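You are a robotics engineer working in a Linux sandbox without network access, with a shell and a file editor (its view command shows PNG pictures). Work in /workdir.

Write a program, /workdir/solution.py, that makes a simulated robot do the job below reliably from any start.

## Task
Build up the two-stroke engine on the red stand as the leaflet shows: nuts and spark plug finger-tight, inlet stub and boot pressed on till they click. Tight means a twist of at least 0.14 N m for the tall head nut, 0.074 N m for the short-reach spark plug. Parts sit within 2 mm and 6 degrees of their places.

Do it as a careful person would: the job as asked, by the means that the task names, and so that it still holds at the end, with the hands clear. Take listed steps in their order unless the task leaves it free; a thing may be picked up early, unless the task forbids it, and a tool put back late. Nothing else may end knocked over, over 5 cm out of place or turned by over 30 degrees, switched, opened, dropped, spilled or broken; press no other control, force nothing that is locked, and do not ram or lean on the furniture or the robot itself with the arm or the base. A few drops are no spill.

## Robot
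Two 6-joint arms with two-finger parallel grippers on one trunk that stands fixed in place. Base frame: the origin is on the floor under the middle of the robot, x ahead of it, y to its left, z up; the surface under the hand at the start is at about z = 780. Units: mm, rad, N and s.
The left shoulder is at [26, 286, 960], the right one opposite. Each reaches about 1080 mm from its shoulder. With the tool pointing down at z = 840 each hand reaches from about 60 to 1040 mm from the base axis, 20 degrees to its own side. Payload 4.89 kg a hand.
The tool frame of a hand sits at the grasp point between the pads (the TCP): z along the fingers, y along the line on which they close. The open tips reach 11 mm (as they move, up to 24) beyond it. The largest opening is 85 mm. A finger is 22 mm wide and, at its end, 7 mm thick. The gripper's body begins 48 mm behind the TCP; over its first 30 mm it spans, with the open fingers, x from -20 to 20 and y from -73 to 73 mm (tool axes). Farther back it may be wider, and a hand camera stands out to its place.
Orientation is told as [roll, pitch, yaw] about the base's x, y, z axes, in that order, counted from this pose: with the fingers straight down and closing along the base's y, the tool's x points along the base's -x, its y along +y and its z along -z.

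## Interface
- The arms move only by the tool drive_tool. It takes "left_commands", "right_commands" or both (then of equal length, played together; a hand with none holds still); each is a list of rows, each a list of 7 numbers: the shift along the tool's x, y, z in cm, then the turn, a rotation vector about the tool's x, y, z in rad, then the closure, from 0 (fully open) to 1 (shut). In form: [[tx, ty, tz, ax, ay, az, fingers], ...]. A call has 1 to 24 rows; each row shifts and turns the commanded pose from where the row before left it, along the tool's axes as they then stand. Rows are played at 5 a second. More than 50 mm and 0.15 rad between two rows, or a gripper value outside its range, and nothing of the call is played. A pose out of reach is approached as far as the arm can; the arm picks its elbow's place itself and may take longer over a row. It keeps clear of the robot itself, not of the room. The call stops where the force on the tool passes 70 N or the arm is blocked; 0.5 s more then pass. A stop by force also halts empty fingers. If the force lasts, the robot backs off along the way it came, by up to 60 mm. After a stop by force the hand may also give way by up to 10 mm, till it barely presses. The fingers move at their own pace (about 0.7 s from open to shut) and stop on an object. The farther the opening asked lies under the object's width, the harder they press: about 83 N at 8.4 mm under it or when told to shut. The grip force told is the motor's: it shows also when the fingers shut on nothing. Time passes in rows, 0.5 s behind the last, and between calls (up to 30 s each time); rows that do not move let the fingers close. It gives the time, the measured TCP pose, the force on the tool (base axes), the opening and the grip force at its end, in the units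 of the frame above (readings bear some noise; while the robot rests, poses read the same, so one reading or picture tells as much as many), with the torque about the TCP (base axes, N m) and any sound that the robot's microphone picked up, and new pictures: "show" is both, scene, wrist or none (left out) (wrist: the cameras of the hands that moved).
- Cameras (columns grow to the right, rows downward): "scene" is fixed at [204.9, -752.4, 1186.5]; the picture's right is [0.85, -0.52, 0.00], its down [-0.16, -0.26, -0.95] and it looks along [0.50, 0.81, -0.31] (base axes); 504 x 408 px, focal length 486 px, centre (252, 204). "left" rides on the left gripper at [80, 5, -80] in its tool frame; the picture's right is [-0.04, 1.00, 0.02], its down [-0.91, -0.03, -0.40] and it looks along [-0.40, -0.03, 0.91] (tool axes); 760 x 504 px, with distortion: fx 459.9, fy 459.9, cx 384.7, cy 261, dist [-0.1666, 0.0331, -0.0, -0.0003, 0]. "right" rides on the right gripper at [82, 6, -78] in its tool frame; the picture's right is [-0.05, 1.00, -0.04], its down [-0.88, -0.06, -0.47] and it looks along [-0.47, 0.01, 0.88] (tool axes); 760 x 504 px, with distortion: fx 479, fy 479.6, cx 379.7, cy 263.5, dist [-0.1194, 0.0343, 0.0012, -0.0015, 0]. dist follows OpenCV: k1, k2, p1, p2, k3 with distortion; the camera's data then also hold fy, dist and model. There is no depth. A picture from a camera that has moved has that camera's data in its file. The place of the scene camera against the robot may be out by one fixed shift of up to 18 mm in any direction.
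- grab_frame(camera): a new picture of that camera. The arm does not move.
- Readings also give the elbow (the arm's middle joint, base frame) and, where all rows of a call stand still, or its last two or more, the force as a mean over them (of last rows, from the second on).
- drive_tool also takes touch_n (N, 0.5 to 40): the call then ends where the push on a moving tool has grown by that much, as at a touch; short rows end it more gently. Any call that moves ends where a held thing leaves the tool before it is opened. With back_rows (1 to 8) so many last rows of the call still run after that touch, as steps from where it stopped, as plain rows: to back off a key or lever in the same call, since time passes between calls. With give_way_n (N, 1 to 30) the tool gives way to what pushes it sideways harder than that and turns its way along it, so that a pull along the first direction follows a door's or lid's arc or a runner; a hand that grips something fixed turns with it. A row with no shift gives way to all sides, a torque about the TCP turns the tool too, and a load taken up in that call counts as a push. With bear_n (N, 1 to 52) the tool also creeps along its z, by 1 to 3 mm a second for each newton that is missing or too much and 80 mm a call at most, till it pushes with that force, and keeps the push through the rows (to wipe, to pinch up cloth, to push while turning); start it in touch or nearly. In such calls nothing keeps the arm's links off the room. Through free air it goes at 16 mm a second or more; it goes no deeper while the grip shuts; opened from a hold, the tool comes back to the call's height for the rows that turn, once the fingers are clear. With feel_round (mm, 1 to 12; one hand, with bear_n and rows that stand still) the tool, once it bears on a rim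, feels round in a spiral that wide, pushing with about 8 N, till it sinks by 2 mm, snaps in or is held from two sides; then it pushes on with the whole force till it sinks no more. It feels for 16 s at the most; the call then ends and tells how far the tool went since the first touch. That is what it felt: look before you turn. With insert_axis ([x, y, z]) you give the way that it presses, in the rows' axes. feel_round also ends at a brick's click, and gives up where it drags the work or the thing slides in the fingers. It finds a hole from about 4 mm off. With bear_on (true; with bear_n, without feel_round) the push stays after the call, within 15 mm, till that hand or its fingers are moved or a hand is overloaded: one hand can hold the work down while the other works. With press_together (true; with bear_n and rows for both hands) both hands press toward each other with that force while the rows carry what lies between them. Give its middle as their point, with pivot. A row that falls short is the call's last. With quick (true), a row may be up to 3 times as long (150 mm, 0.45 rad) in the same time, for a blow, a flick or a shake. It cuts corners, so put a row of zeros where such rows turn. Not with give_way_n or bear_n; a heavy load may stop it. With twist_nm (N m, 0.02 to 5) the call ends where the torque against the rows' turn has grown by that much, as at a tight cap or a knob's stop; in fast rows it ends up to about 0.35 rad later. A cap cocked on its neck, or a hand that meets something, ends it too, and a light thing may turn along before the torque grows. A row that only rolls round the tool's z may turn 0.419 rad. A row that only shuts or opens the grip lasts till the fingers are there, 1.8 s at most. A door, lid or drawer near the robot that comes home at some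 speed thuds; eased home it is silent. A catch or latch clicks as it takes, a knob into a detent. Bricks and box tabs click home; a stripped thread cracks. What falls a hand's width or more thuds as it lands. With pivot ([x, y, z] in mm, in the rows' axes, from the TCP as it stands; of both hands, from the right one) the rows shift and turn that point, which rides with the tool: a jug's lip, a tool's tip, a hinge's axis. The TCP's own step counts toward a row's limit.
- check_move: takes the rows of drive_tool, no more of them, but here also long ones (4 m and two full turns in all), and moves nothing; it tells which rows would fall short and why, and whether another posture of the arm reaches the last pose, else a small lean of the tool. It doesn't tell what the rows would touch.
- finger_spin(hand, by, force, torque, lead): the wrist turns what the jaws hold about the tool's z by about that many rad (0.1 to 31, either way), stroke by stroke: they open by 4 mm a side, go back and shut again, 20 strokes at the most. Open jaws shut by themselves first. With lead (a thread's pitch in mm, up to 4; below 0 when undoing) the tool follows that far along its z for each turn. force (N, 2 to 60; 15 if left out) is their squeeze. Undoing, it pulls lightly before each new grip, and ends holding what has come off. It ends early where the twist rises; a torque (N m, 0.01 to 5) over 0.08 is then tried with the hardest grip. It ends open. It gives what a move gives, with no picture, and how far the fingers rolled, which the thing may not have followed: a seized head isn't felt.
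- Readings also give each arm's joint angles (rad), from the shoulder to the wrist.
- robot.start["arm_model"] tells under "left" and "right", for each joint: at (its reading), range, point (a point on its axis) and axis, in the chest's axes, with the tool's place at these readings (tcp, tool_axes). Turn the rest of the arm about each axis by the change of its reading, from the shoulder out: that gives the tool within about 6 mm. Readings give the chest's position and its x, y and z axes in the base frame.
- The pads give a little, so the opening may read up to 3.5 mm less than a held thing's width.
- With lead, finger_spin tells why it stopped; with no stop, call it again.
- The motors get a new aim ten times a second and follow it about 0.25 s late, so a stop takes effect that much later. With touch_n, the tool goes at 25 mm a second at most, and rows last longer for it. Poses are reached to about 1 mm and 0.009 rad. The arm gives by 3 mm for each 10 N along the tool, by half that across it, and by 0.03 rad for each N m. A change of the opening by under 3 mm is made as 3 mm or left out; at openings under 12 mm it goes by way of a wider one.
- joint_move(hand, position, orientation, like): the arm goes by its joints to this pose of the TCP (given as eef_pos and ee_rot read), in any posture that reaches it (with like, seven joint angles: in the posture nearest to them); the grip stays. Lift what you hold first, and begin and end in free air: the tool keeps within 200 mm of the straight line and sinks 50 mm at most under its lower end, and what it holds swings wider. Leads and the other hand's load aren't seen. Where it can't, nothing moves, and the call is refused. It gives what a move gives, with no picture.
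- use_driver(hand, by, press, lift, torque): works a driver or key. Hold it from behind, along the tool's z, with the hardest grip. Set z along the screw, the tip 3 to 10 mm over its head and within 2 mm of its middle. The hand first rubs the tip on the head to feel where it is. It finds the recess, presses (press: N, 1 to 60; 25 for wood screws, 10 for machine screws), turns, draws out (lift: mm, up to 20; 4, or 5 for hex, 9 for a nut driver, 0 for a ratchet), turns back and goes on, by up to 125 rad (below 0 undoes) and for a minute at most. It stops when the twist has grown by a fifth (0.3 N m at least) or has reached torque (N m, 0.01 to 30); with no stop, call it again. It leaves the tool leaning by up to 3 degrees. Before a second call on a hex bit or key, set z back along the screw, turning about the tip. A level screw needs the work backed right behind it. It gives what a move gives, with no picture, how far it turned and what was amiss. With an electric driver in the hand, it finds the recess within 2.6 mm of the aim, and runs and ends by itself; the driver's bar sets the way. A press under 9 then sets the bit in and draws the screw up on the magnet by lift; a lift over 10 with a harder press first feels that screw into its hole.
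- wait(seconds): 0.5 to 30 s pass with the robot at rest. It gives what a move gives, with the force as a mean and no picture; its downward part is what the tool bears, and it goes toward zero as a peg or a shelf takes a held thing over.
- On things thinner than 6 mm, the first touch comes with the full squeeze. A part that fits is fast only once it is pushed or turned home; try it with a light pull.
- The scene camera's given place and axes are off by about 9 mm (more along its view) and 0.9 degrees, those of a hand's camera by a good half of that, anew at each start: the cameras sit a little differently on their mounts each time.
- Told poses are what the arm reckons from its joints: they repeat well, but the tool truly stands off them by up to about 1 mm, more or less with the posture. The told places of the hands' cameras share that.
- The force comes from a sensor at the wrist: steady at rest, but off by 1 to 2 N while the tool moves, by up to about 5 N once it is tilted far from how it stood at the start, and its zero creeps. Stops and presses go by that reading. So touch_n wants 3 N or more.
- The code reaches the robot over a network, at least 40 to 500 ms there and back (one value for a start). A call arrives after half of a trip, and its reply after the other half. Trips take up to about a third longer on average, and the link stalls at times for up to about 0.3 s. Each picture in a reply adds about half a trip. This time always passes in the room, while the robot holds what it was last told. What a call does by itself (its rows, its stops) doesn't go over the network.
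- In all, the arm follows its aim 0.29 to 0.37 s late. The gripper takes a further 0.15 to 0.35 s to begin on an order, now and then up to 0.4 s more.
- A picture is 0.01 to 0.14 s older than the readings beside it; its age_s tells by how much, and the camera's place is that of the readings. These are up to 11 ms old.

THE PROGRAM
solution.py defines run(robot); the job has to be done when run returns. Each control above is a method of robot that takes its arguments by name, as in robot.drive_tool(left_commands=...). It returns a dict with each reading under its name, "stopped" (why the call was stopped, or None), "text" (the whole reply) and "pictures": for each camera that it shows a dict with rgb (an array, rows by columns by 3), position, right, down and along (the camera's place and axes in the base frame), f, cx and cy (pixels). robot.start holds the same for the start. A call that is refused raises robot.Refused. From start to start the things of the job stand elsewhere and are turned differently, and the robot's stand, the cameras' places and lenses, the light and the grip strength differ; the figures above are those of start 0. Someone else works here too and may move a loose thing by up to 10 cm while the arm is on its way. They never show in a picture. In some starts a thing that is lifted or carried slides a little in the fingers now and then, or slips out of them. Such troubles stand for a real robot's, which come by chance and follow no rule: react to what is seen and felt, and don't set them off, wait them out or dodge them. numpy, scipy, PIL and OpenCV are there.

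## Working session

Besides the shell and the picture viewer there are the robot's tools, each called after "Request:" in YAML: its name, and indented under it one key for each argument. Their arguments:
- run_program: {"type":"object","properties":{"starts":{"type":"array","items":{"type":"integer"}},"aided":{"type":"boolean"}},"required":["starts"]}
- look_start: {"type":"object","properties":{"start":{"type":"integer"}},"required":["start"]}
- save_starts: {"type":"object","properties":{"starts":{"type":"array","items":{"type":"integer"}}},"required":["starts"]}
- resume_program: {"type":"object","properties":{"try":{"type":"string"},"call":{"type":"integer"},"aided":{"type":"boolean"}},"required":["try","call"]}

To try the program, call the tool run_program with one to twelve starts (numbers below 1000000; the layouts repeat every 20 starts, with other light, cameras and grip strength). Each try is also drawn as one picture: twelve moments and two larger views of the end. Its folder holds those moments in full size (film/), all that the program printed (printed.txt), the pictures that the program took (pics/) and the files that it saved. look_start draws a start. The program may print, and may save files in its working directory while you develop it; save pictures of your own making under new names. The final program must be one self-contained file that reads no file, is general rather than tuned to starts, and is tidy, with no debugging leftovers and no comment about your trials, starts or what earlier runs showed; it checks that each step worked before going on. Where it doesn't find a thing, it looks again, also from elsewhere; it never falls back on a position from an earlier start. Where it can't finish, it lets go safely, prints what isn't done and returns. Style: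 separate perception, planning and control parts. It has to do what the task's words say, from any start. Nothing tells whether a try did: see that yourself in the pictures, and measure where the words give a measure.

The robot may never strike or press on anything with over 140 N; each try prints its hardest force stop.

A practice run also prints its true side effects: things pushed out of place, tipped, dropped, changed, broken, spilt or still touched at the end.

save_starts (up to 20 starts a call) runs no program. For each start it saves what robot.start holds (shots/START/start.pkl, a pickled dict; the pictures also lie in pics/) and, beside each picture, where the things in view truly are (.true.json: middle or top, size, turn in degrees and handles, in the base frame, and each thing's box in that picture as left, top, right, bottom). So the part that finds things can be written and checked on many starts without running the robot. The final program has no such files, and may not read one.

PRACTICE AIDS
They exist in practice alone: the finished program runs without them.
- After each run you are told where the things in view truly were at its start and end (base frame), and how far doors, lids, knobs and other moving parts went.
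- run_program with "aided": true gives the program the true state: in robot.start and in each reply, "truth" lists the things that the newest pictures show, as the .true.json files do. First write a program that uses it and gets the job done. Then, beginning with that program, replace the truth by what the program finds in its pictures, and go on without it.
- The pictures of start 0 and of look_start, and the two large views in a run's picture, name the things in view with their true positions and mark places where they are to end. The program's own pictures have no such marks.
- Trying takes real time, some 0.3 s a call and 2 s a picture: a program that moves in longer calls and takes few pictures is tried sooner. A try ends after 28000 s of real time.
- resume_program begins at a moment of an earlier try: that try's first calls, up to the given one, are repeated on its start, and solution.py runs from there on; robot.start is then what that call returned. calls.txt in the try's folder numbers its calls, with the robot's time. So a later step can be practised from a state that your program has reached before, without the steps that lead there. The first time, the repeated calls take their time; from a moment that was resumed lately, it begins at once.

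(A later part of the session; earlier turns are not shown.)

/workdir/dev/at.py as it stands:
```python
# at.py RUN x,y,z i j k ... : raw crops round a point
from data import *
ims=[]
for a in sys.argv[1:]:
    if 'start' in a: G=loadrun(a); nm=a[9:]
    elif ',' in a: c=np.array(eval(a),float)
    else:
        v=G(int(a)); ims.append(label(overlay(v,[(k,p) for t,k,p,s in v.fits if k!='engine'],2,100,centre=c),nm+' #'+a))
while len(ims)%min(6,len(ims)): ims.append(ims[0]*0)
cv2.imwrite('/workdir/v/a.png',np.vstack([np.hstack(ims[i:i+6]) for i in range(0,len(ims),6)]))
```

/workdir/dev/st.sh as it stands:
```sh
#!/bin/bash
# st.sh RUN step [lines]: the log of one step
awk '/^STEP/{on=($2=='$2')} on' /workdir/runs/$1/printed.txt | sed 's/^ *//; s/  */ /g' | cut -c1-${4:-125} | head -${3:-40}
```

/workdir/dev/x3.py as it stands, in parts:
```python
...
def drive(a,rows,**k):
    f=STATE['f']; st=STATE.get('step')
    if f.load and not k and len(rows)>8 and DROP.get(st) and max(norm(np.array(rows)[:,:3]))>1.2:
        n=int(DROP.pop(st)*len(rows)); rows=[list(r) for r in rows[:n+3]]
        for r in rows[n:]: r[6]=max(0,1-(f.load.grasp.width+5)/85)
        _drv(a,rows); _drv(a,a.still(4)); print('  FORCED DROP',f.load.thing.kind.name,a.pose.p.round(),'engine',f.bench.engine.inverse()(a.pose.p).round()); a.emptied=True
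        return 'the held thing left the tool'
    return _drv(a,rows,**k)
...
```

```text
                                                                                                                                                                                                                                                                                                                                                                                                                                                                                                                                                                                                                                                                                                                                                                                                                                                                                                                                                                                                                                                                                                                                                                                                                                                                                                                                                                                                                                                                                                                                                                                                                                                                                                                                                                                                                                                                                                                                                                                                                                                                                                                                                                                                                                                                                                                                                                                                     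                                                                                                                                   
END real 3626 step 5 the barrel does not get onto its seat

start 291: the program ran to its end; ended at 3055 s after 1536 calls; force stops 0; side effects: none; picture: runs/041_start291/film.png
truly, at the start (base frame, mm): reed valve block middle [695.0, -179.0, 803.0], turned 11.0 degrees; green base gasket middle [498.0, 129.0, 808.0], turned -81.0 degrees; finned cylinder barrel middle [639.0, 152.0, 831.0], turned -81.0 degrees; copper head gasket middle [477.0, 258.0, 808.0], turned 113.0 degrees; cylinder head middle [614.0, 269.0, 815.0], turned -37.0 degrees; hollow dowel middle [792.0, -423.0, 791.0], turned -108.0 degrees; head washer middle [529.0, -258.0, 802.0], turned 107.0 degrees; hollow dowel middle [652.0, -293.0, 799.0], turned 19.0 degrees; head washer middle [534.0, -300.0, 802.0], turned -82.0 degrees; head washer middle [540.0, -342.0, 802.0], turned -103.0 degrees; head washer middle [545.0, -383.0, 802.0], turned 91.0 degrees; rubber inlet stub middle [755.0, -330.0, 808.0], turned -128.0 degrees; tall head nut middle [661.0, -268.0, 799.0], turned -116.0 degrees; tall head nut middle [537.0, -368.0, 799.0], turned -88.0 degrees; tall head nut middle [605.0, -434.0, 799.0], turned -35.0 degrees; tall head nut middle [588.0, -401.0, 799.0], turned -1.0 degrees
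truly, at the end (base frame, mm): reed valve block middle [652.0, -114.0, 856.0], turned -69.0 degrees; finned cylinder barrel middle [620.0, -51.0, 899.0], turned -68.0 degrees; copper head gasket middle [572.0, 205.0, 793.0], turned 77.0 degrees; cylinder head middle [625.0, -48.0, 948.0], turned -67.0 degrees; head washer middle [590.0, -34.0, 955.0], turned 121.0 degrees; head washer middle [555.0, -42.0, 796.0], turned 173.0 degrees; head washer middle [660.0, -63.0, 955.0], turned 19.0 degrees; head washer middle [579.0, -253.0, 793.0], turned 141.0 degrees; rubber inlet stub middle [652.0, -114.0, 880.0], turned -164.0 degrees; tall head nut middle [640.0, -13.0, 971.0], turned -128.0 degrees; tall head nut middle [610.0, -84.0, 971.0], turned -128.0 degrees; tall head nut middle [660.0, -63.0, 971.0], turned -128.0 degrees; tall head nut middle [590.0, -34.0, 971.0], turned -127.0 degrees; short-reach spark plug middle [625.0, -48.0, 967.0], turned 132.0 degrees; spark plug boot middle [625.0, -48.0, 992.0], turned 117.0 degrees
                                                                                                                                                                                                                                                                                                                                                                                                                                                                                                                                                                                                                                                                                                                                                                                                                                                                                                                                                                                                                                                                                                                                                                                                                                                                                                                                                                                                 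                                                                                                                                                                                                                                                                                                                                                                                                                                                                                                                                                                                                                                                                                                                                                                                                                                                                                                                                                                                                                                                                                                                                                    
END real 4475 step 17 the washer is not found

start 293: the program ran to its end; ended at 1663 s after 879 calls; force stops 0; side effects: none; picture: runs/041_start293/film.png
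truly, at the start (base frame, mm): reed valve block middle [505.0, -98.0, 801.0], turned 89.0 degrees; green base gasket middle [318.0, 272.0, 798.0], turned -80.0 degrees; finned cylinder barrel middle [432.0, 239.0, 819.0], turned 103.0 degrees; copper head gasket middle [299.0, 382.0, 797.0], turned -99.0 degrees; cylinder head middle [408.0, 396.0, 804.0], turned 78.0 degrees; hollow dowel middle [357.0, -145.0, 788.0], turned 24.0 degrees; head washer middle [340.0, -85.0, 790.0], turned -77.0 degrees; hollow dowel middle [432.0, -186.0, 788.0], turned -153.0 degrees; head washer middle [340.0, -125.0, 790.0], turned 72.0 degrees; head washer middle [339.0, -166.0, 790.0], turned -103.0 degrees; head washer middle [338.0, -207.0, 790.0], turned -75.0 degrees; rubber inlet stub middle [504.0, -165.0, 796.0], turned 0.0 degrees; tall head nut middle [576.0, -263.0, 779.0], turned 180.0 degrees; tall head nut middle [505.0, -44.0, 779.0], turned 100.0 degrees; tall head nut middle [414.0, -203.0, 787.0], turned 80.0 degrees; tall head nut middle [493.0, -288.0, 779.0], turned 172.0 degrees
truly, at the end (base frame, mm): reed valve block middle [457.0, 23.0, 842.0], turned 93.0 degrees; finned cylinder barrel middle [447.0, 91.0, 884.0], turned -87.0 degrees; cylinder head middle [453.0, 91.0, 932.0], turned -87.0 degrees; rubber inlet stub middle [457.0, 23.0, 865.0], turned -65.0 degrees; tall head nut middle [678.0, -87.0, 779.0], turned 112.0 degrees; tall head nut middle [481.0, 66.0, 955.0], turned -51.0 degrees; tall head nut middle [426.0, 116.0, 955.0], turned -102.0 degrees; tall head nut middle [429.0, 64.0, 955.0], turned -163.0 degrees; short-reach spark plug middle [453.0, 91.0, 950.0], turned 20.0 degrees; spark plug boot middle [453.0, 91.0, 975.0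], turned 140.0 degrees
                                                                                                                                                                                                                                                                                                                                                                                                                                                                                                                                                                                                                                                                                                                                                                                                                                                                                                                                                                                                                                                                                                                                                                                                                                                                                                                                                                                                                                                                                                                                                                                                                                                                                                                                                                                                                                                                                                                                                                                                                                                                                                                                                                                                                                                                                                                                                                                                                                                                        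                                                                                
END real 3251 step 17 the nut is not found

start 295: the program ran to its end; ended at 2024 s after 620 calls; force stops 0; side effects: none; picture: runs/041_start295/film.png
truly, at the start (base frame, mm): reed valve block middle [613.0, -94.0, 815.0], turned 64.0 degrees; green base gasket middle [509.0, 263.0, 809.0], turned -86.0 degrees; finned cylinder barrel middle [702.0, 235.0, 834.0], turned 78.0 degrees; copper head gasket middle [499.0, 391.0, 809.0], turned -69.0 degrees; cylinder head middle [629.0, 394.0, 816.0], turned 129.0 degrees; hollow dowel middle [617.0, -213.0, 802.0], turned 124.0 degrees; head washer middle [506.0, -126.0, 805.0], turned -104.0 degrees; hollow dowel middle [660.0, -250.0, 802.0], turned -65.0 degrees; head washer middle [512.0, -168.0, 805.0], turned -68.0 degrees; head washer middle [518.0, -212.0, 805.0], turned -94.0 degrees; head washer middle [523.0, -254.0, 805.0], turned -76.0 degrees; rubber inlet stub middle [648.0, -189.0, 811.0], turned -147.0 degrees; tall head nut middle [585.0, -210.0, 802.0], turned 49.0 degrees; tall head nut middle [508.0, -298.0, 802.0], turned 106.0 degrees; tall head nut middle [566.0, -300.0, 802.0], turned 59.0 degrees; tall head nut middle [690.0, -240.0, 802.0], turned 92.0 degrees
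truly, at the end (base frame, mm): reed valve block middle [661.0, 6.0, 860.0], turned 96.0 degrees; finned cylinder barrel middle [646.0, 78.0, 904.0], turned -84.0 degrees; copper head gasket middle [653.0, 79.0, 944.0], turned 5.0 degrees; cylinder head middle [654.0, 90.0, 985.0], turned 100.0 degrees; head washer middle [506.0, -126.0, 805.0], turned -104.0 degrees; head washer middle [512.0, -168.0, 805.0], turned -68.0 degrees; head washer middle [518.0, -212.0, 805.0], turned -94.0 degrees; head washer middle [523.0, -254.0, 805.0], turned -76.0 degrees; rubber inlet stub middle [661.0, 6.0, 885.0], turned -71.0 degrees; tall head nut middle [582.0, -206.0, 802.0], turned 134.0 degrees; tall head nut middle [504.0, -298.0, 802.0], turned -175.0 degrees; tall head nut middle [562.0, -296.0, 802.0], turned 143.0 degrees; tall head nut middle [685.0, -239.0, 802.0], turned 175.0 degrees; short-reach spark plug middle [623.0, -302.0, 805.0], turned -73.0 degrees; spark plug boot middle [726.0, -335.0, 797.0], turned 105.0 degrees
                                                                                                                                                                                                                                                                                                                                                                                                                                                                                                                                                                                                                                                                                                                                                                                                                                                                                                                                                                                                                                                                                                                                                                                                                                                                                                                                                                                                     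                                                                                                                                                                                                                                                                                                                                                                                                                                                                                                                                                                                                                                                                                                                                                                                                                                                                                                                                                                                                                                                                                                                                             
END real 3098 step 7 the head could not be taken

start 299: the program ran to its end; ended at 2114 s after 936 calls; force stops 0; side effects: none; picture: runs/041_start299/film.png
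truly, at the start (base frame, mm): reed valve block middle [720.0, -310.0, 814.0], turned 9.0 degrees; green base gasket middle [481.0, 125.0, 807.0], turned -74.0 degrees; finned cylinder barrel middle [586.0, 135.0, 832.0], turned 45.0 degrees; copper head gasket middle [449.0, 242.0, 807.0], turned 97.0 degrees; cylinder head middle [585.0, 286.0, 814.0], turned 118.0 degrees; hollow dowel middle [770.0, -361.0, 800.0], turned 105.0 degrees; head washer middle [545.0, -287.0, 803.0], turned -88.0 degrees; hollow dowel middle [633.0, -369.0, 800.0], turned 46.0 degrees; head washer middle [552.0, -329.0, 803.0], turned 105.0 degrees; head washer middle [558.0, -372.0, 803.0], turned -88.0 degrees; head washer middle [565.0, -414.0, 803.0], turned 110.0 degrees; rubber inlet stub middle [672.0, -316.0, 809.0], turned -71.0 degrees; tall head nut middle [641.0, -405.0, 800.0], turned -111.0 degrees; tall head nut middle [783.0, -437.0, 800.0], turned 175.0 degrees; tall head nut middle [548.0, -440.0, 800.0], turned -67.0 degrees; tall head nut middle [535.0, -266.0, 800.0], turned -153.0 degrees
truly, at the end (base frame, mm): reed valve block middle [744.0, -116.0, 858.0], turned 147.0 degrees; green base gasket middle [586.0, 18.0, 785.0], turned -102.0 degrees; finned cylinder barrel middle [681.0, -82.0, 900.0], turned -33.0 degrees; cylinder head middle [685.0, -76.0, 952.0], turned 147.0 degrees; head washer middle [677.0, -39.0, 958.0], turned 15.0 degrees; head washer middle [722.0, -69.0, 958.0], turned 115.0 degrees; head washer middle [647.0, -84.0, 958.0], turned -62.0 degrees; head washer middle [692.0, -114.0, 958.0], turned 108.0 degrees; rubber inlet stub middle [744.0, -116.0, 882.0], turned 74.0 degrees; tall head nut middle [692.0, -114.0, 976.0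], turned -137.0 degrees; tall head nut middle [646.0, -84.0, 976.0], turned 154.0 degrees; tall head nut middle [676.0, -39.0, 976.0], turned -148.0 degrees; tall head nut middle [722.0, -69.0, 976.0], turned 157.0 degrees; short-reach spark plug middle [685.0, -76.0, 971.0], turned 62.0 degrees; spark plug boot middle [685.0, -76.0, 996.0], turned -152.0 degrees
                                                                                                                                                                                                                                                                                                                                                                                                                                                                                                                                                                                                                                                                                                                                                                                                                                                                                                                                                                                                                                                                                                                                                                                                                                                                                                                                                                                                                                                                                                                                                                                                                                                                                                                                                                                                                                                                                                                                                                                                                                                                                                                 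                                                                                                                                                                                                                                                                                                                                                                                                                               
END real 3494 step 17 the base gasket is not found
```

```bash
cd /workdir; cd runs; for d in 041_*; do echo "== ${d:9} $(grep 'cal touch' $d/printed.txt)"; awk '/^STEP/{s=$2} /FORCED|GIVEN UP|^Stopped|Error/{sub(/^ +/,""); gsub(/\. +/," "); sub(/\[.*engine/,""); printf "%s:%s; ",s,substr($0,1,60)}' $d/printed.txt | sed 's/FORCED DROP //g'; echo; done
```

```text
== 280   cal touch 0.05
0:reed block  [ 74 -0 193.]; 1:inlet stub  [ 89 -4 159.]; 2:dowel  [ 146 -119 242.]; 4:base gasket  [-119 -72 227.]; 6:head gasket  [-238 -78 227.]; 7:head  [-26 -23 248.]; 12:nut  [272 -35 236.]; 
== 281   cal touch 0.20
2:dowel  [ 272 -106 242.]; 3:dowel  [136 -13 229.]; 10:washer  [ 81 -61 234.]; 12:nut  [145 -60 236.]; 15:nut  [323 -74 82.]; 
== 282   cal touch 0.18
0:reed block  [ 93 1 194.]; 3:dowel  [ 88 40 237.]; 4:base gasket  [-156 -47 219.]; 14:nut  [408 -68 63.]; 
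== 283   cal touch -0.39
0:reed block  [ 84 5 168.]; 2:dowel  [ 88 7 240.]; 4:base gasket  [-20 -8 226.]; 7:head  [-359 10 248.]; 10:washer  [ 28 -29 229.]; 14:nut  [ 259 -129 231.]; 16:spark plug  [  9 -17 256.]; 16:Stopped: the spark plug is not found Not done: spark plug, b; 
== 285   cal touch -0.13
0:reed block  [186 -5 157.]; 2:dowel  [301 56 243.]; 4:base gasket  [-177 -92 227.]; 8:washer  [196 -94 235.]; 9:washer  [225 -91 236.]; 10:washer  [327 -8 88.]; 10:GIVEN UP the washer is not found; 12:nut  [195 -90 237.]; 13:nut  [ 29 26 244.]; 16:spark plug  [186 8 272.]; 
== 286   cal touch -0.10
0:reed block  [116 39 168.]; 1:inlet stub  [ 75 1 147.]; 1:GIVEN UP the inlet stub is not found; 6:head gasket  [-187 -64 227.]; 8:washer  [ 236 -110 235.]; 11:washer  [ 279 -112 235.]; 15:nut  [-21 8 245.]; 
== 287   cal touch 0.46
1:inlet stub  [290 13 194.]; 4:base gasket  [-26 -14 225.]; 12:nut  [ 16 -38 236.]; 13:nut  [101 3 233.]; 14:nut  [226 1 86.]; 15:GIVEN UP the nut is not found; 16:spark plug  [197 -79 272.]; 17:boot  [ 10 -19 284.]; 
== 288   cal touch -0.00
2:dowel  [-30 -34 234.]; 4:base gasket  [-24 -13 218.]; 4:GIVEN UP the base gasket is not found; 5:Stopped: the barrel does not get onto its seat Not done: bas; 
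== 291   cal touch -0.21
3:dowel  [ 33 32 242.]; 6:GIVEN UP the head gasket could not be taken; 8:washer  [-27 -28 230.]; 10:washer  [ 161 -118 235.]; 10:GIVEN UP the washer is not found; 11:GIVEN UP the washer is not found; 
== 293   cal touch 0.98
1:inlet stub  [231 30 194.]; 4:base gasket  [-176 -117 227.]; 11:washer  [ 314 -133 235.]; 12:nut  [242 60 234.]; 15:GIVEN UP the nut is not found; 
== 295   cal touch 0.07
0:reed block  [122 -29 159.]; 6:head gasket  [-60 -23 224.]; 7:head  [ -1 29 242.]; 7:Stopped: the head could not be taken Not done: head, washer,; 
== 299   cal touch -0.05
2:dowel  [ 71 -99 241.]; 4:base gasket  [-97 19 223.]; 4:GIVEN UP the base gasket is not found; 14:nut  [  54 -235 231.]; 15:spark plug  [ 113 -324 80.]; 16:spark plug  [  9 -52 279.]; 
```

```bash
cd /workdir; dev/st.sh 041_start291 6 70 125
```

```text
STEP 6 head gasket t 1105 call 593 real 1560
plan seat [478. 259. 808.] 0.3/0.0 a0.00 h0 p3.2 s0 open 8.0 fall 2.5
again #119 0.71 [-1.66 1.29 0. ] 0 deg
1116 to4 d[ 0.6 -1.6 -6.2] F[-0.6 0.6 -0.6] Tz0.02 w81.2/0 
hand #120 0.79 [-0.33 0.01 -0. ] [ 1. -0.8 -0.1] w72.8/20
1125 d[ 61.3 -127.5 159.4] F[-0.2 0.9 -0.1] Tz0.00 w70.4/0 the held thing left the tool; the commanded pose is now the measur
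stopped in row 16 (left hand): the held thing left the tool; the commanded pose is now the measured one
follow 0.40 [ 0.41 -0.2 -0. ] -0.24
seat #122 0.09 [-0.83 -1.18 30.69] y0.2 t0.1
search #126 he147(544,184,794)
search close #129 he145(543,184,794)
plan DETOUR head gasket [543. 184. 794.] 17.1/14.8 a-1.00 h3.7 p3.3 s-8 open 8.0 fall 0.0
again #130 0.83 [-0.06 -1.11 0. ] 0 deg
1177 to4 d[ 0.1 0.1 -4.1] F[ 0.7 -0.5 0.4] Tz0.04 w81.2/0 
1178 be18 d[ 0.4 -1.2 -0.8] F[-0.2 0.2 17.8] Tz0.03 w78.4/6 
1182 d[ 0.5 -0.7 1.2] F[ 0.2 -0.4 0.6] Tz-0.03 w72.4/1 the held thing left the tool; the commanded pose is now the measured o
the head gasket slipped out
search #134 he147(546,185,794) he39(573,-8,804)
search close #137 he145(546,185,794)
plan DETOUR head gasket [546. 185. 794.] 19.1/16.8 a-1.00 h3.7 p3.3 s-8 open 8.0 fall 0.0
again #138 0.80 [-0.43 -0.87 0. ] 0 deg
1233 to4 d[-1.2 0.6 -4.3] F[ 0.9 -0.6 0.6] Tz0.07 w81.2/0 
1234 be18 d[ 1. -0.5 -0.9] F[ 0. 1.7 17. ] Tz0.11 w82.0/3 
the fingers missed the head gasket
search #142 he152(548,188,794) he36(615,27,819)
search close #145 he143(548,187,794)
plan DETOUR head gasket [548. 187. 794.] 21.1/18.8 a-1.00 h3.7 p3.3 s-8 open 8.0 fall 0.0
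again #146 0.85 [-0.12 -0.92 0. ] 0 deg
1288 to4 d[-0.8 0.5 -3.9] F[0. 0.2 0. ] Tz-0.07 w80.8/0 
1289 be18 d[ 1.1 0. -1.7] F[-0.7 1.9 18.5] Tz0.03 w82.0/4 
1295 d[-1.2 2.4 7.6] F[ 0.4 -0.9 -0.7] Tz-0.02 w71.6/0 the held thing left the tool; the commanded pose is now the measured o
the head gasket slipped out
search #150 he152(550,189,794)
search close #153 he146(550,189,794)
plan DETOUR head gasket [550. 189. 794.] 23.1/20.8 a-1.00 h3.7 p3.3 s-8 open 8.0 fall 0.0
again #154 0.81 [-0.22 -0.85 0. ] 0 deg
1345 to4 d[-0.1 0.1 -4.2] F[ 0.5 -0.4 0.1] Tz0.01 w81.2/0 
1347 be18 d[ 1.2 -1.9 -0.8] F[-1.9 -1.1 16.8] Tz-0.15 w78.4/5 
1351 d[-0.5 0.4 1.6] F[-0.1 0.2 2.4] Tz-0.11 w72.0/1 the held thing left the tool; the commanded pose is now the measured o 
the head gasket slipped out
search #158 he149(549,190,794) he37(569,-2,796)
search close #161 he148(549,190,794)
plan DETOUR head gasket [549. 190. 794.] 25.1/22.8 a-1.00 h3.7 p3.3 s-8 open 8.0 fall 0.0
again #162 0.84 [-0.43 -0.76 0. ] 0 deg
1406 to4 d[ 0.7 0.7 -4. ] F[-0.7 0. 0.7] Tz-0.14 w81.2/0 
1408 be18 d[ 0.2 -2. -1. ] F[-2. 0.4 17.4] Tz-0.15 w78.8/7 
1412 d[ 1.3 -0.6 1.6] F[-0.7 0.2 0.7] Tz-0.14 w72.4/0 the held thing left the tool; the commanded pose is now the measured o 
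the head gasket slipped out
search #166 he150(552,190,794) he36(574,-13,796)
search close #169 he152(552,190,794)
plan DETOUR head gasket [552. 190. 794.] 27.1/24.8 a-1.00 h3.7 p3.3 s-8 open 8.0 fall 0.0
again #170 0.86 [-0.31 -0.84 0. ] 0 deg
1464 to4 d[ 1.2 0.3 -3.1] F[-0.2 -0.6 0.8] Tz-0.08 w81.2/0 
1466 be18 d[ 0.7 -0.4 -2.1] F[-0.3 1.2 16.7] Tz-0.03 w82.0/2 
1471 d[-1.5 2.3 7.8] F[-0.3 -0.2 -0.7] Tz-0.10 w72.0/0 the held thing left the tool; the commanded pose is now the measured o
the head gasket slipped out
search #174 he150(554,192,794) he36(574,-13,796)
search close #177 he153(554,192,795)
plan DETOUR head gasket [554. 192. 795.] 29.1/26.8 a-1.00 h3.7 p3.3 s-8 open 8.0 fall 0.0
again #178 0.86 [-0.48 -1.09 0. ] 0 deg
1525 to4 d[ 1.2 -0.3 -2.9] F[-0.1 -0.2 0.3] Tz-0.07 w81.2/0 
1527 be18 d[ 0. -1. -1.8] F[-3. -0.4 18.2] Tz-0.11 w78.8/8 
1532 d[-1.1 2.1 7.7] F[-0.3 -0.3 -0.1] Tz-0.11 w71.6/0 the held thing left the tool; the commanded pose is now the measured o
the head gasket slipped out
search #182 he152(557,194,794) he38(639,13,796)
search close #185 he144(557,194,794)
plan DETOUR head gasket [557. 194. 794.] 31.2/28.8 a-1.00 h3.7 p3.3 s-8 open 8.0 fall 0.0
again #186 0.81 [-0.3 -0.89 0. ] 0 deg
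1583 to4 d[-0.1 -0.1 -3.5] F[-0.3 0.1 0. ] Tz-0.10 w81.2/0 
1585 be18 d[ 1. -1.7 -0.8] F[-2. -2.2 18.4] Tz0.05 w78.4/5 
```

```bash
cd /workdir/runs; for d in 041_* 039_* 037_* 035_*; do for s in 4 6; do awk -v S=$s -v d=${d:9} '/^STEP/{s=$2} s==S&&/plan/{n++; match($0,/ a-?[0-9.]+/); a=substr($0,RSTART+2,RLENGTH-3); match($0,/ [0-9]+\.\]/); z=substr($0,RSTART+1,3); o=o" "($2=="seat"?"S":"D") a "@" z} s==S&&/cannot get/{o=o" X"} s==S&&/FORCED/{o=o" F"} s==S&&/GIVEN/{o=o" GIVENUP"} END{if(n>1||o~/GIV/)print d,S,substr(o,1,170)}' $d/printed.txt; done; done
```

```text
280 4  S0.0@805 F S0.0@796 S0.0@795 S0.0@796
280 6  S0.0@805 F S0.0@805
281 6  S0.2@807 S0.0@803
282 4  S0.0@810 F S0.0@809
283 4  S0.0@794 F S0.0@779
285 4  S0.0@812 F S0.0@813 S0.0@813 S0.0@811
286 6  S0.0@800 F S0.0@798
287 4  S0.0@806 F S0.0@805 D0.0@796 S0.0@806 S0.0@807 S0.0@807 S0.0@806
288 4  S0.0@797 F GIVENUP
291 4  S0.0@809 S0.0@810 S0.0@811 S0.0@811 S0.0@811 S0.0@812 S0.0@812 S0.0@811 S0.0@811
291 6  S0.0@808 D-1.0@794 D-1.0@794 D-1.0@794 D-1.0@794 D-1.0@794 D-1.0@794 D-1.0@795 D-1.0@794 D-1.0@794 D-1.0@795 D-1.0@794 D-1.0@794 D-1.0@794 D-1.0@795 D-1.0@794 D-1.0@794 
293 4  S0.0@798 F S0.0@795
295 6  S0.0@809 F S0.0@798
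299 4  S0.0@807 F D0.0@791 X X X GIVENUP
240 4  S0.0@806 S0.0@806 F X X X GIVENUP
240 6  S0.0@806 S0.0@801 S0.0@801 X X GIVENUP
247 6  S0.0@806 F S0.0@794 S0.0@794 S0.0@794 S0.0@794 S0.0@794 S0.0@794 S0.0@794
250 6  S0.0@801 F S0.0@797
251 4  S0.0@809 S0.0@809 S0.0@809
251 6  S0.0@808 F GIVENUP
254 4  S0.0@813 F S0.0@796 S0.0@796 S0.0@796 S0.0@796 S0.0@796 S0.0@796 S0.0@796 S0.0@796 S0.0@796 S0.0@796 S0.0@796 S0.0@796
255 4  S0.0@808 F S0.0@796
221 6  S0.2@806 D-1.2@799 S0.2@806
232 4  S0.0@807 S0.0@807
211 4  S0.0@809 S0.0@809 S0.0@811
```

```bash
cd /workdir; dev/st.sh 041_start291 4 100 125 | grep -v "^search\|^plan\|to4 \|^light\|^again"; echo; dev/st.sh 041_start285 4 100 125 | grep -v "^search\|to4 \|^light\|^again\|follow"; dev/st.sh 041_start287 4 100 125 | grep -v "^search\|to4 \|^light\|^again\|follow"
```

```text
STEP 4 base gasket t 470 call 220 real 799
levels 73.4:0.8 72.8:0.8 72.2:3.2
the base gasket slipped out
levels 72.4:3.2
the base gasket slipped out
levels 72.4:2.7 72.2:3.7 72.0:3.8 71.8:4.2 71.6:19.8 71.8:4.6
the base gasket slipped out
levels 72.6:1.6 72.0:3.9
the base gasket slipped out
levels 72.2:3.3
the base gasket slipped out
879 d[-0.1 0.1 1.8] F[ 0.5 0.4 -0.7] Tz-0.02 w70.8/0 the held thing left the tool; the commanded pose is now the measured o 
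the fingers get no light hold
the base gasket has moved
levels 73.4:0.8 73.2:0.6 72.6:1.1 72.4:1.4 71.4:1.5 71.2:0.8 71.0:1.3 70.8:2.2 70.6:2.0 70.4:2.8 70.2:1.8 72.4:1.0 71.8:1.4 7
the fingers missed the base gasket
levels 72.4:2.0
hand #108 0.74 [0.04 0.29 0.01] [ 0.1 -0.8 -0.1] w72.8/2
hand #109 0.61 [ 0.32 -0.03 0.03] [ 0. 0. -0.1] w72.8/2
follow 0.76 [ 0.14 0.04 -0. ] 0.02
1020 to4.5 d[-1. 0.5 -9.4] F[-0.3 0.5 -0.1] Tz0.00 w72.8/2 
1023 to4.5 d[ 0.7 0.4 -53.6] F[-0.2 0. -0.3] Tz0.01 w72.8/2 
lower aim [ 0.14 -0.47] left 35.2 meets 93.8 fall 34.5
follow 0.55 [ 0.05 -0.44 -0. ] 0.04
seat #111 0.75 [-1.26 -0.03 9.62] y-1.0 t1.0
1050 to5 d[ 0.5 -0.4 -97.4] F[0.3 0.1 1.3] Tz-0.03 w50.0/0 STOP 
1051 be8 d[ 0. -0.1 -0.4] F[-1.3 1.2 8.3] Tz-0.03 w50.4/2 
follow 0.59 [-0.01 -0.11 -0. ] -0.01
seat #113 0.70 [ 0.04 -0.12 1.02] y-0.1 t0.9
base gasket: on

STEP 4 base gasket t 626 call 268 real 1075
plan seat [606. 186. 812.] 1.2/0.0 a0.00 h0 p3.2 s0 open 8.0 fall 3.3
levels 71.8:1.0 71.6:0.8 70.8:2.2
hand #74 0.62 [ 2.18 -0.53 -1.91] [ 0.6 -5.1 0.2] w71.2/3
FORCED DROP base gasket [624. 125. 999.] engine [-177. -92. 227.]
the held thing left the tool
seat #76 0.21 [-1.2 -0.55 3.79] y0.2 t2.0
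plan seat [601. 177. 813.] 3.9/2.6 a0.00 h0 p3.2 s0 open 8.0 fall 3.3
the fingers get no light hold
plan seat [601. 177. 813.] 5.9/4.6 a0.00 h0 p3.2 s0 open 8.0 fall 3.3
the base gasket has moved
plan seat [603. 174. 811.] 8.9/5.1 a0.00 h0 p3.2 s-20 open 8.0 fall 31.3
levels 71.2:1.9
hand #90 0.40 [-3.02 0.21 -5. ] [ 0.5 0.2 -3.2] w71.6/2
hand #91 0.51 [ 0.16 -0.4 0.07] [0. 0. 0.] w71.6/2
827 to4.5 d[-0.1 0.1 -8.2] F[-0.3 -0.1 1.3] Tz-0.01 w71.2/1 
830 to4.5 d[ 0.9 -1. -41.4] F[0. 0. 1.5] Tz0.01 w71.2/0 STOP 
lower aim [ 0.19 -0.18] left 46.1 meets 91.8 fall 37.3
the base gasket slipped out
seat #93 0.77 [ 0.11 -0.51 0.52] y-0.1 t1.0
base gasket: on
STEP 4 base gasket t 665 call 271 real 1119
plan seat [580. 264. 806.] 1.4/0.0 a0.00 h0 p3.2 s0 open 8.0 fall 4.4
levels 73.5:3.5
hand #59 0.75 [-0.09 -0.34 -0. ] [-0.1 -0.8 -0. ] w74.5/3
FORCED DROP base gasket [ 658. 107. 1003.] engine [-26. -14. 225.]
the held thing left the tool
seat #61 0.20 [-0.87 -2.12 6.11] y-0.7 t1.9
plan seat [680. 159. 805.] 23.4/22.5 a0.00 h0 p3.2 s0 open 4.0 fall 4.4
levels 74.9:1.5 74.5:0.6 74.1:1.1 73.9:1.8
the base gasket slipped out
plan DETOUR base gasket [671. 167. 796.] 9.7/5.8 a0.00 h0 p3.2 s-20 open 8.0 fall 0.0
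levels 73.3:2.8
hand #78 0.63 [ 0.54 0.02 -1.74] [ 0.5 -1. -0.1] w73.8/3
plan seat [580. 264. 806.] 1.9/1.0 a0.00 h0 p3.2 s0 open 8.0 fall 4.4
levels 73.9:1.5 73.3:1.3 73.1:1.6 72.9:1.3 72.7:1.3 72.5:1.4 72.3:1.2 72.1:1.7
the fingers missed the base gasket
plan seat [580. 263. 807.] 3.9/3.0 a0.00 h0 p3.2 s0 open 8.0 fall 4.4
the fingers get no light hold
plan seat [580. 263. 807.] 5.9/5.0 a0.00 h0 p3.2 s0 open 8.0 fall 4.4
levels 73.3:1.5 73.1:1.5 72.9:1.5 72.7:1.5 72.5:1.4 72.3:1.1 72.1:1.3 71.9:1.4 71.7:1.1 71.5:1.3 73.3:1.5 73.1:1.6 72.9:1.3 7
the fingers missed the base gasket
plan seat [579. 263. 806.] 7.9/7.0 a0.00 h0 p3.2 s0 open 8.0 fall 4.4
levels 73.5:1.5 73.3:1.5 73.1:1.2 72.9:1.2 72.7:1.6 72.5:1.5 72.3:1.8
hand #97 0.67 [ 0.67 -0.32 -6.09] [ 0. -0.6 0.1] w72.8/1
hand #98 0.67 [-0.5 0.13 -0. ] [ 0. -0. -0.] w72.8/1
1252 to4.5 d[ 0.4 -0.2 -9.6] F[0. 0.3 1.4] Tz-0.02 w72.8/1 
1257 to4.5 d[ 0.1 0.1 -78.6] F[-0.7 0.2 4.6] Tz-0.02 w72.8/2 
lower aim [-0.14 0.04] left 10.8 meets 95.8 fall 10.8
seat #100 0.79 [-0.71 -0.28 0.44] y-0.8 t0.9
base gasket: on
```

```bash
cd /workdir; dev/st.sh 041_start291 4 100 125 | grep "close\|again" | cut -c1-50 | paste - - - -; cd dev; python3 at.py 041_start291 498,130,809 54 55 56 96 97 98; ls ../runs/041_start291/film ../runs/040_start271/film
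```

```text
again #54 0.51 [-0.18 -0.6 0. ] 0 deg	search close #61 ba152(499,130,810)	again #62 0.68 [-0.56 -0.18 0. ] 0 deg	search close #69 ba153(499,130,811)
again #70 0.75 [-0.78 -0.35 0. ] 0 deg	search close #77 ba147(499,130,811)	again #78 0.72 [-0.32 0.15 0. ] 0 deg	search close #85 ba139(499,131,811)
again #86 0.68 [-0.97 -0.27 0. ] 0 deg	search close #93 ba126(499,131,812)	again #94 0.60 [-0.21 -0.39 0. ] 0 deg	again #95 0.45 [5.48 1.09 0. ] 1 deg
search close #98 ba155(505,131,811)	again #99 0.75 [-0.12 -0.07 0. ] 0 deg	search close #106 ba152(505,131,811)	again #107 0.67 [-0.27 -0.07 0. ] 0 deg
../runs/040_start271/film:
00_0s.png
01_41s.png
02_164s.png
03_231s.png
04_324s.png
05_454s.png
06_696s.png
07_966s.png
08_1190s.png
09_1391s.png
10_1717s.png
11_1941s.png

../runs/041_start291/film:
00_0s.png
01_80s.png
02_177s.png
03_284s.png
04_441s.png
05_679s.png
06_1043s.png
07_1288s.png
08_1591s.png
09_1960s.png
10_2545s.png
11_3055s.png
```

View /workdir/v/a.png

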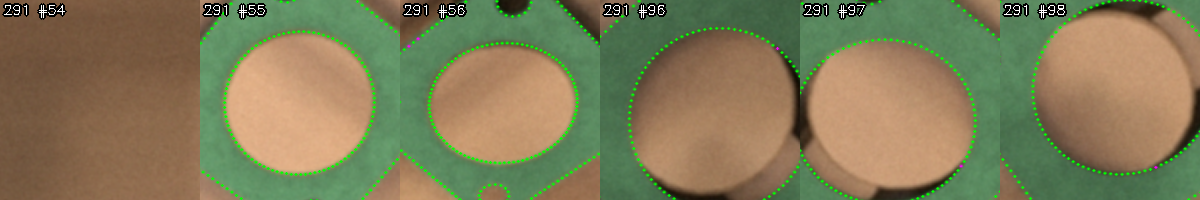

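```bash
cd /workdir/runs; for d in 035_* 037_* 039_* 040_* 041_*; do awk -v d=${d:9} '/^STEP/{s=$2} /left the tool/&&/ d\[/&&/\/[01] the/&&!(s==6&&n++>0){match($0,/d\[[^]]*\]/); printf "%s:%s %s%s\n",d,s,($2~/^d/?"":$2),substr($0,RSTART+1,RLENGTH-1)}' $d/printed.txt; done | sed 's/\.[0-9]*//g; s/  */ /g' | paste - - - -; cd ..; dev/st.sh 041_start291 8 40 110 | grep -v "to4 \|follow\|again"; dev/st.sh 041_start291 10 40 110 | grep -v "to4 \|follow\|again" | cut -c1-90
```

```text
207:1 [ 0 -1 25]	209:3 [ 0 1 83]	214:14 [-0 0 26]	215:15 be8,fe3[-2 -2 -6]
221:6 [ -0 0 134 ]	227:15 [ 0 -0 23]	229:13 be8,fe3[ 0 -0 -4]	230:0 [-0 -0 36]
230:14 [-38 -21 9]	233:1 [-0 -0 30]	239:1 [-0 -0 31]	240:1 [-0 0 0]
240:6 [ -0 -0 109]	240:17 [ 0 -0 22]	240:17 [ -0 -0 190]	243:7 [ 0 -0 133]
245:1 [-0 -0 24]	247:6 [ 0 -0 5]	247:11 [-1 -0 17]	251:0 [ 0 -0 35 ]
251:15 [-0 -0 24]	255:1 [-0 -0 26]	264:1 [-1 -0 39 ]	272:13 [-0 0 23]
274:13 [ 0 0 128]	281:6 [ 20 -38 159]	282:12 [-0 0 28]	285:8 [-0 0 80]
291:4 [-0 0 1]	291:6 [ 61 -127 159]	295:7 [ 0 0 25]	299:12 [ 0 0 28]
299:13 be8,fe3[-8 4 1]			
STEP 8 washer t 2165 call 1093 real 2915
plan seat [ 535. -299. 802.] 1.2/0.3 a0.00 h0 p2 s0 open 8.0 fall 7.3
hand #264 0.60 [-0.2 0.21 -0. ] [-0. 0. -0.] w14.0/24
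FORCED DROP washer [ 590. -35. 1003.] engine [-27. -28. 230.]
the held thing left the tool
seat #266 0.52 [ 0.02 -0.41 -1.92] y0.5 t0.0
search #270 wa48(641,-130,865) wa48(641,-220,804)
plan seat [ 530. -257. 802.] 1.2/0.3 a0.00 h0 p2 s0 open 8.0 fall 7.3
hand #272 0.64 [-0.37 0.42 0. ] [ 0. 0. -0.] w14.0/41
hand #273 0.55 [ 0.04 0.18 -0. ] [ 0. 0. -0.] w14.0/41
2246 to4.5 d[ 0.1 0.1 -5.8] F[0.2 3.3 1.6] Tz-0.02 w14.0/40 
lower aim [-0.04 -0.24] left 7.4 meets 11.1 fall 7.4
hand #274 0.64 [ 0. 0.06 -0. ] [ 0. -0. 0.] w14.0/40
seat #276 0.57 [-0.48 0.3 -0.8 ] y-0.6 t0.0
washer: on
STEP 10 washer t 2292 call 1167 real 3127
plan seat [ 546. -382. 802.] 1.7/0.8 a0.00 h0 p2 s4 open 8.0 fall 7.3
hand #284 0.62 [ 0.06 0.11 -0. ] [ 0. 0. -0.] w14.4/40
2314 heard: thud
FORCED DROP washer [ 580. -234. 1008.] engine [ 161. -118. 235.]
the held thing left the tool
seat #286 0.53 [ 0.43 -0.34 -2.14] y0.6 t0.1
search #290 wa131(576,-251,793) wa64(573,-57,909)
search #294 wa73(576,-251,793) wa60(676,-131,838)
search #298 wa83(575,-245,802) wa61(575,-250,794)
search close #301 wa75(575,-252,792)
search #305 wa88(434,-269,786) wa64(575,-252,793)
search close #308 wa25(391,-264,785)
search #312 wa86(583,-261,806) wa58(576,-252,794)
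search close #315 wa80(575,-252,792)
search #319 wa60(577,-252,794) wa55(664,-134,863)
GIVEN UP the washer is not found
TRUE []
washer: on
```

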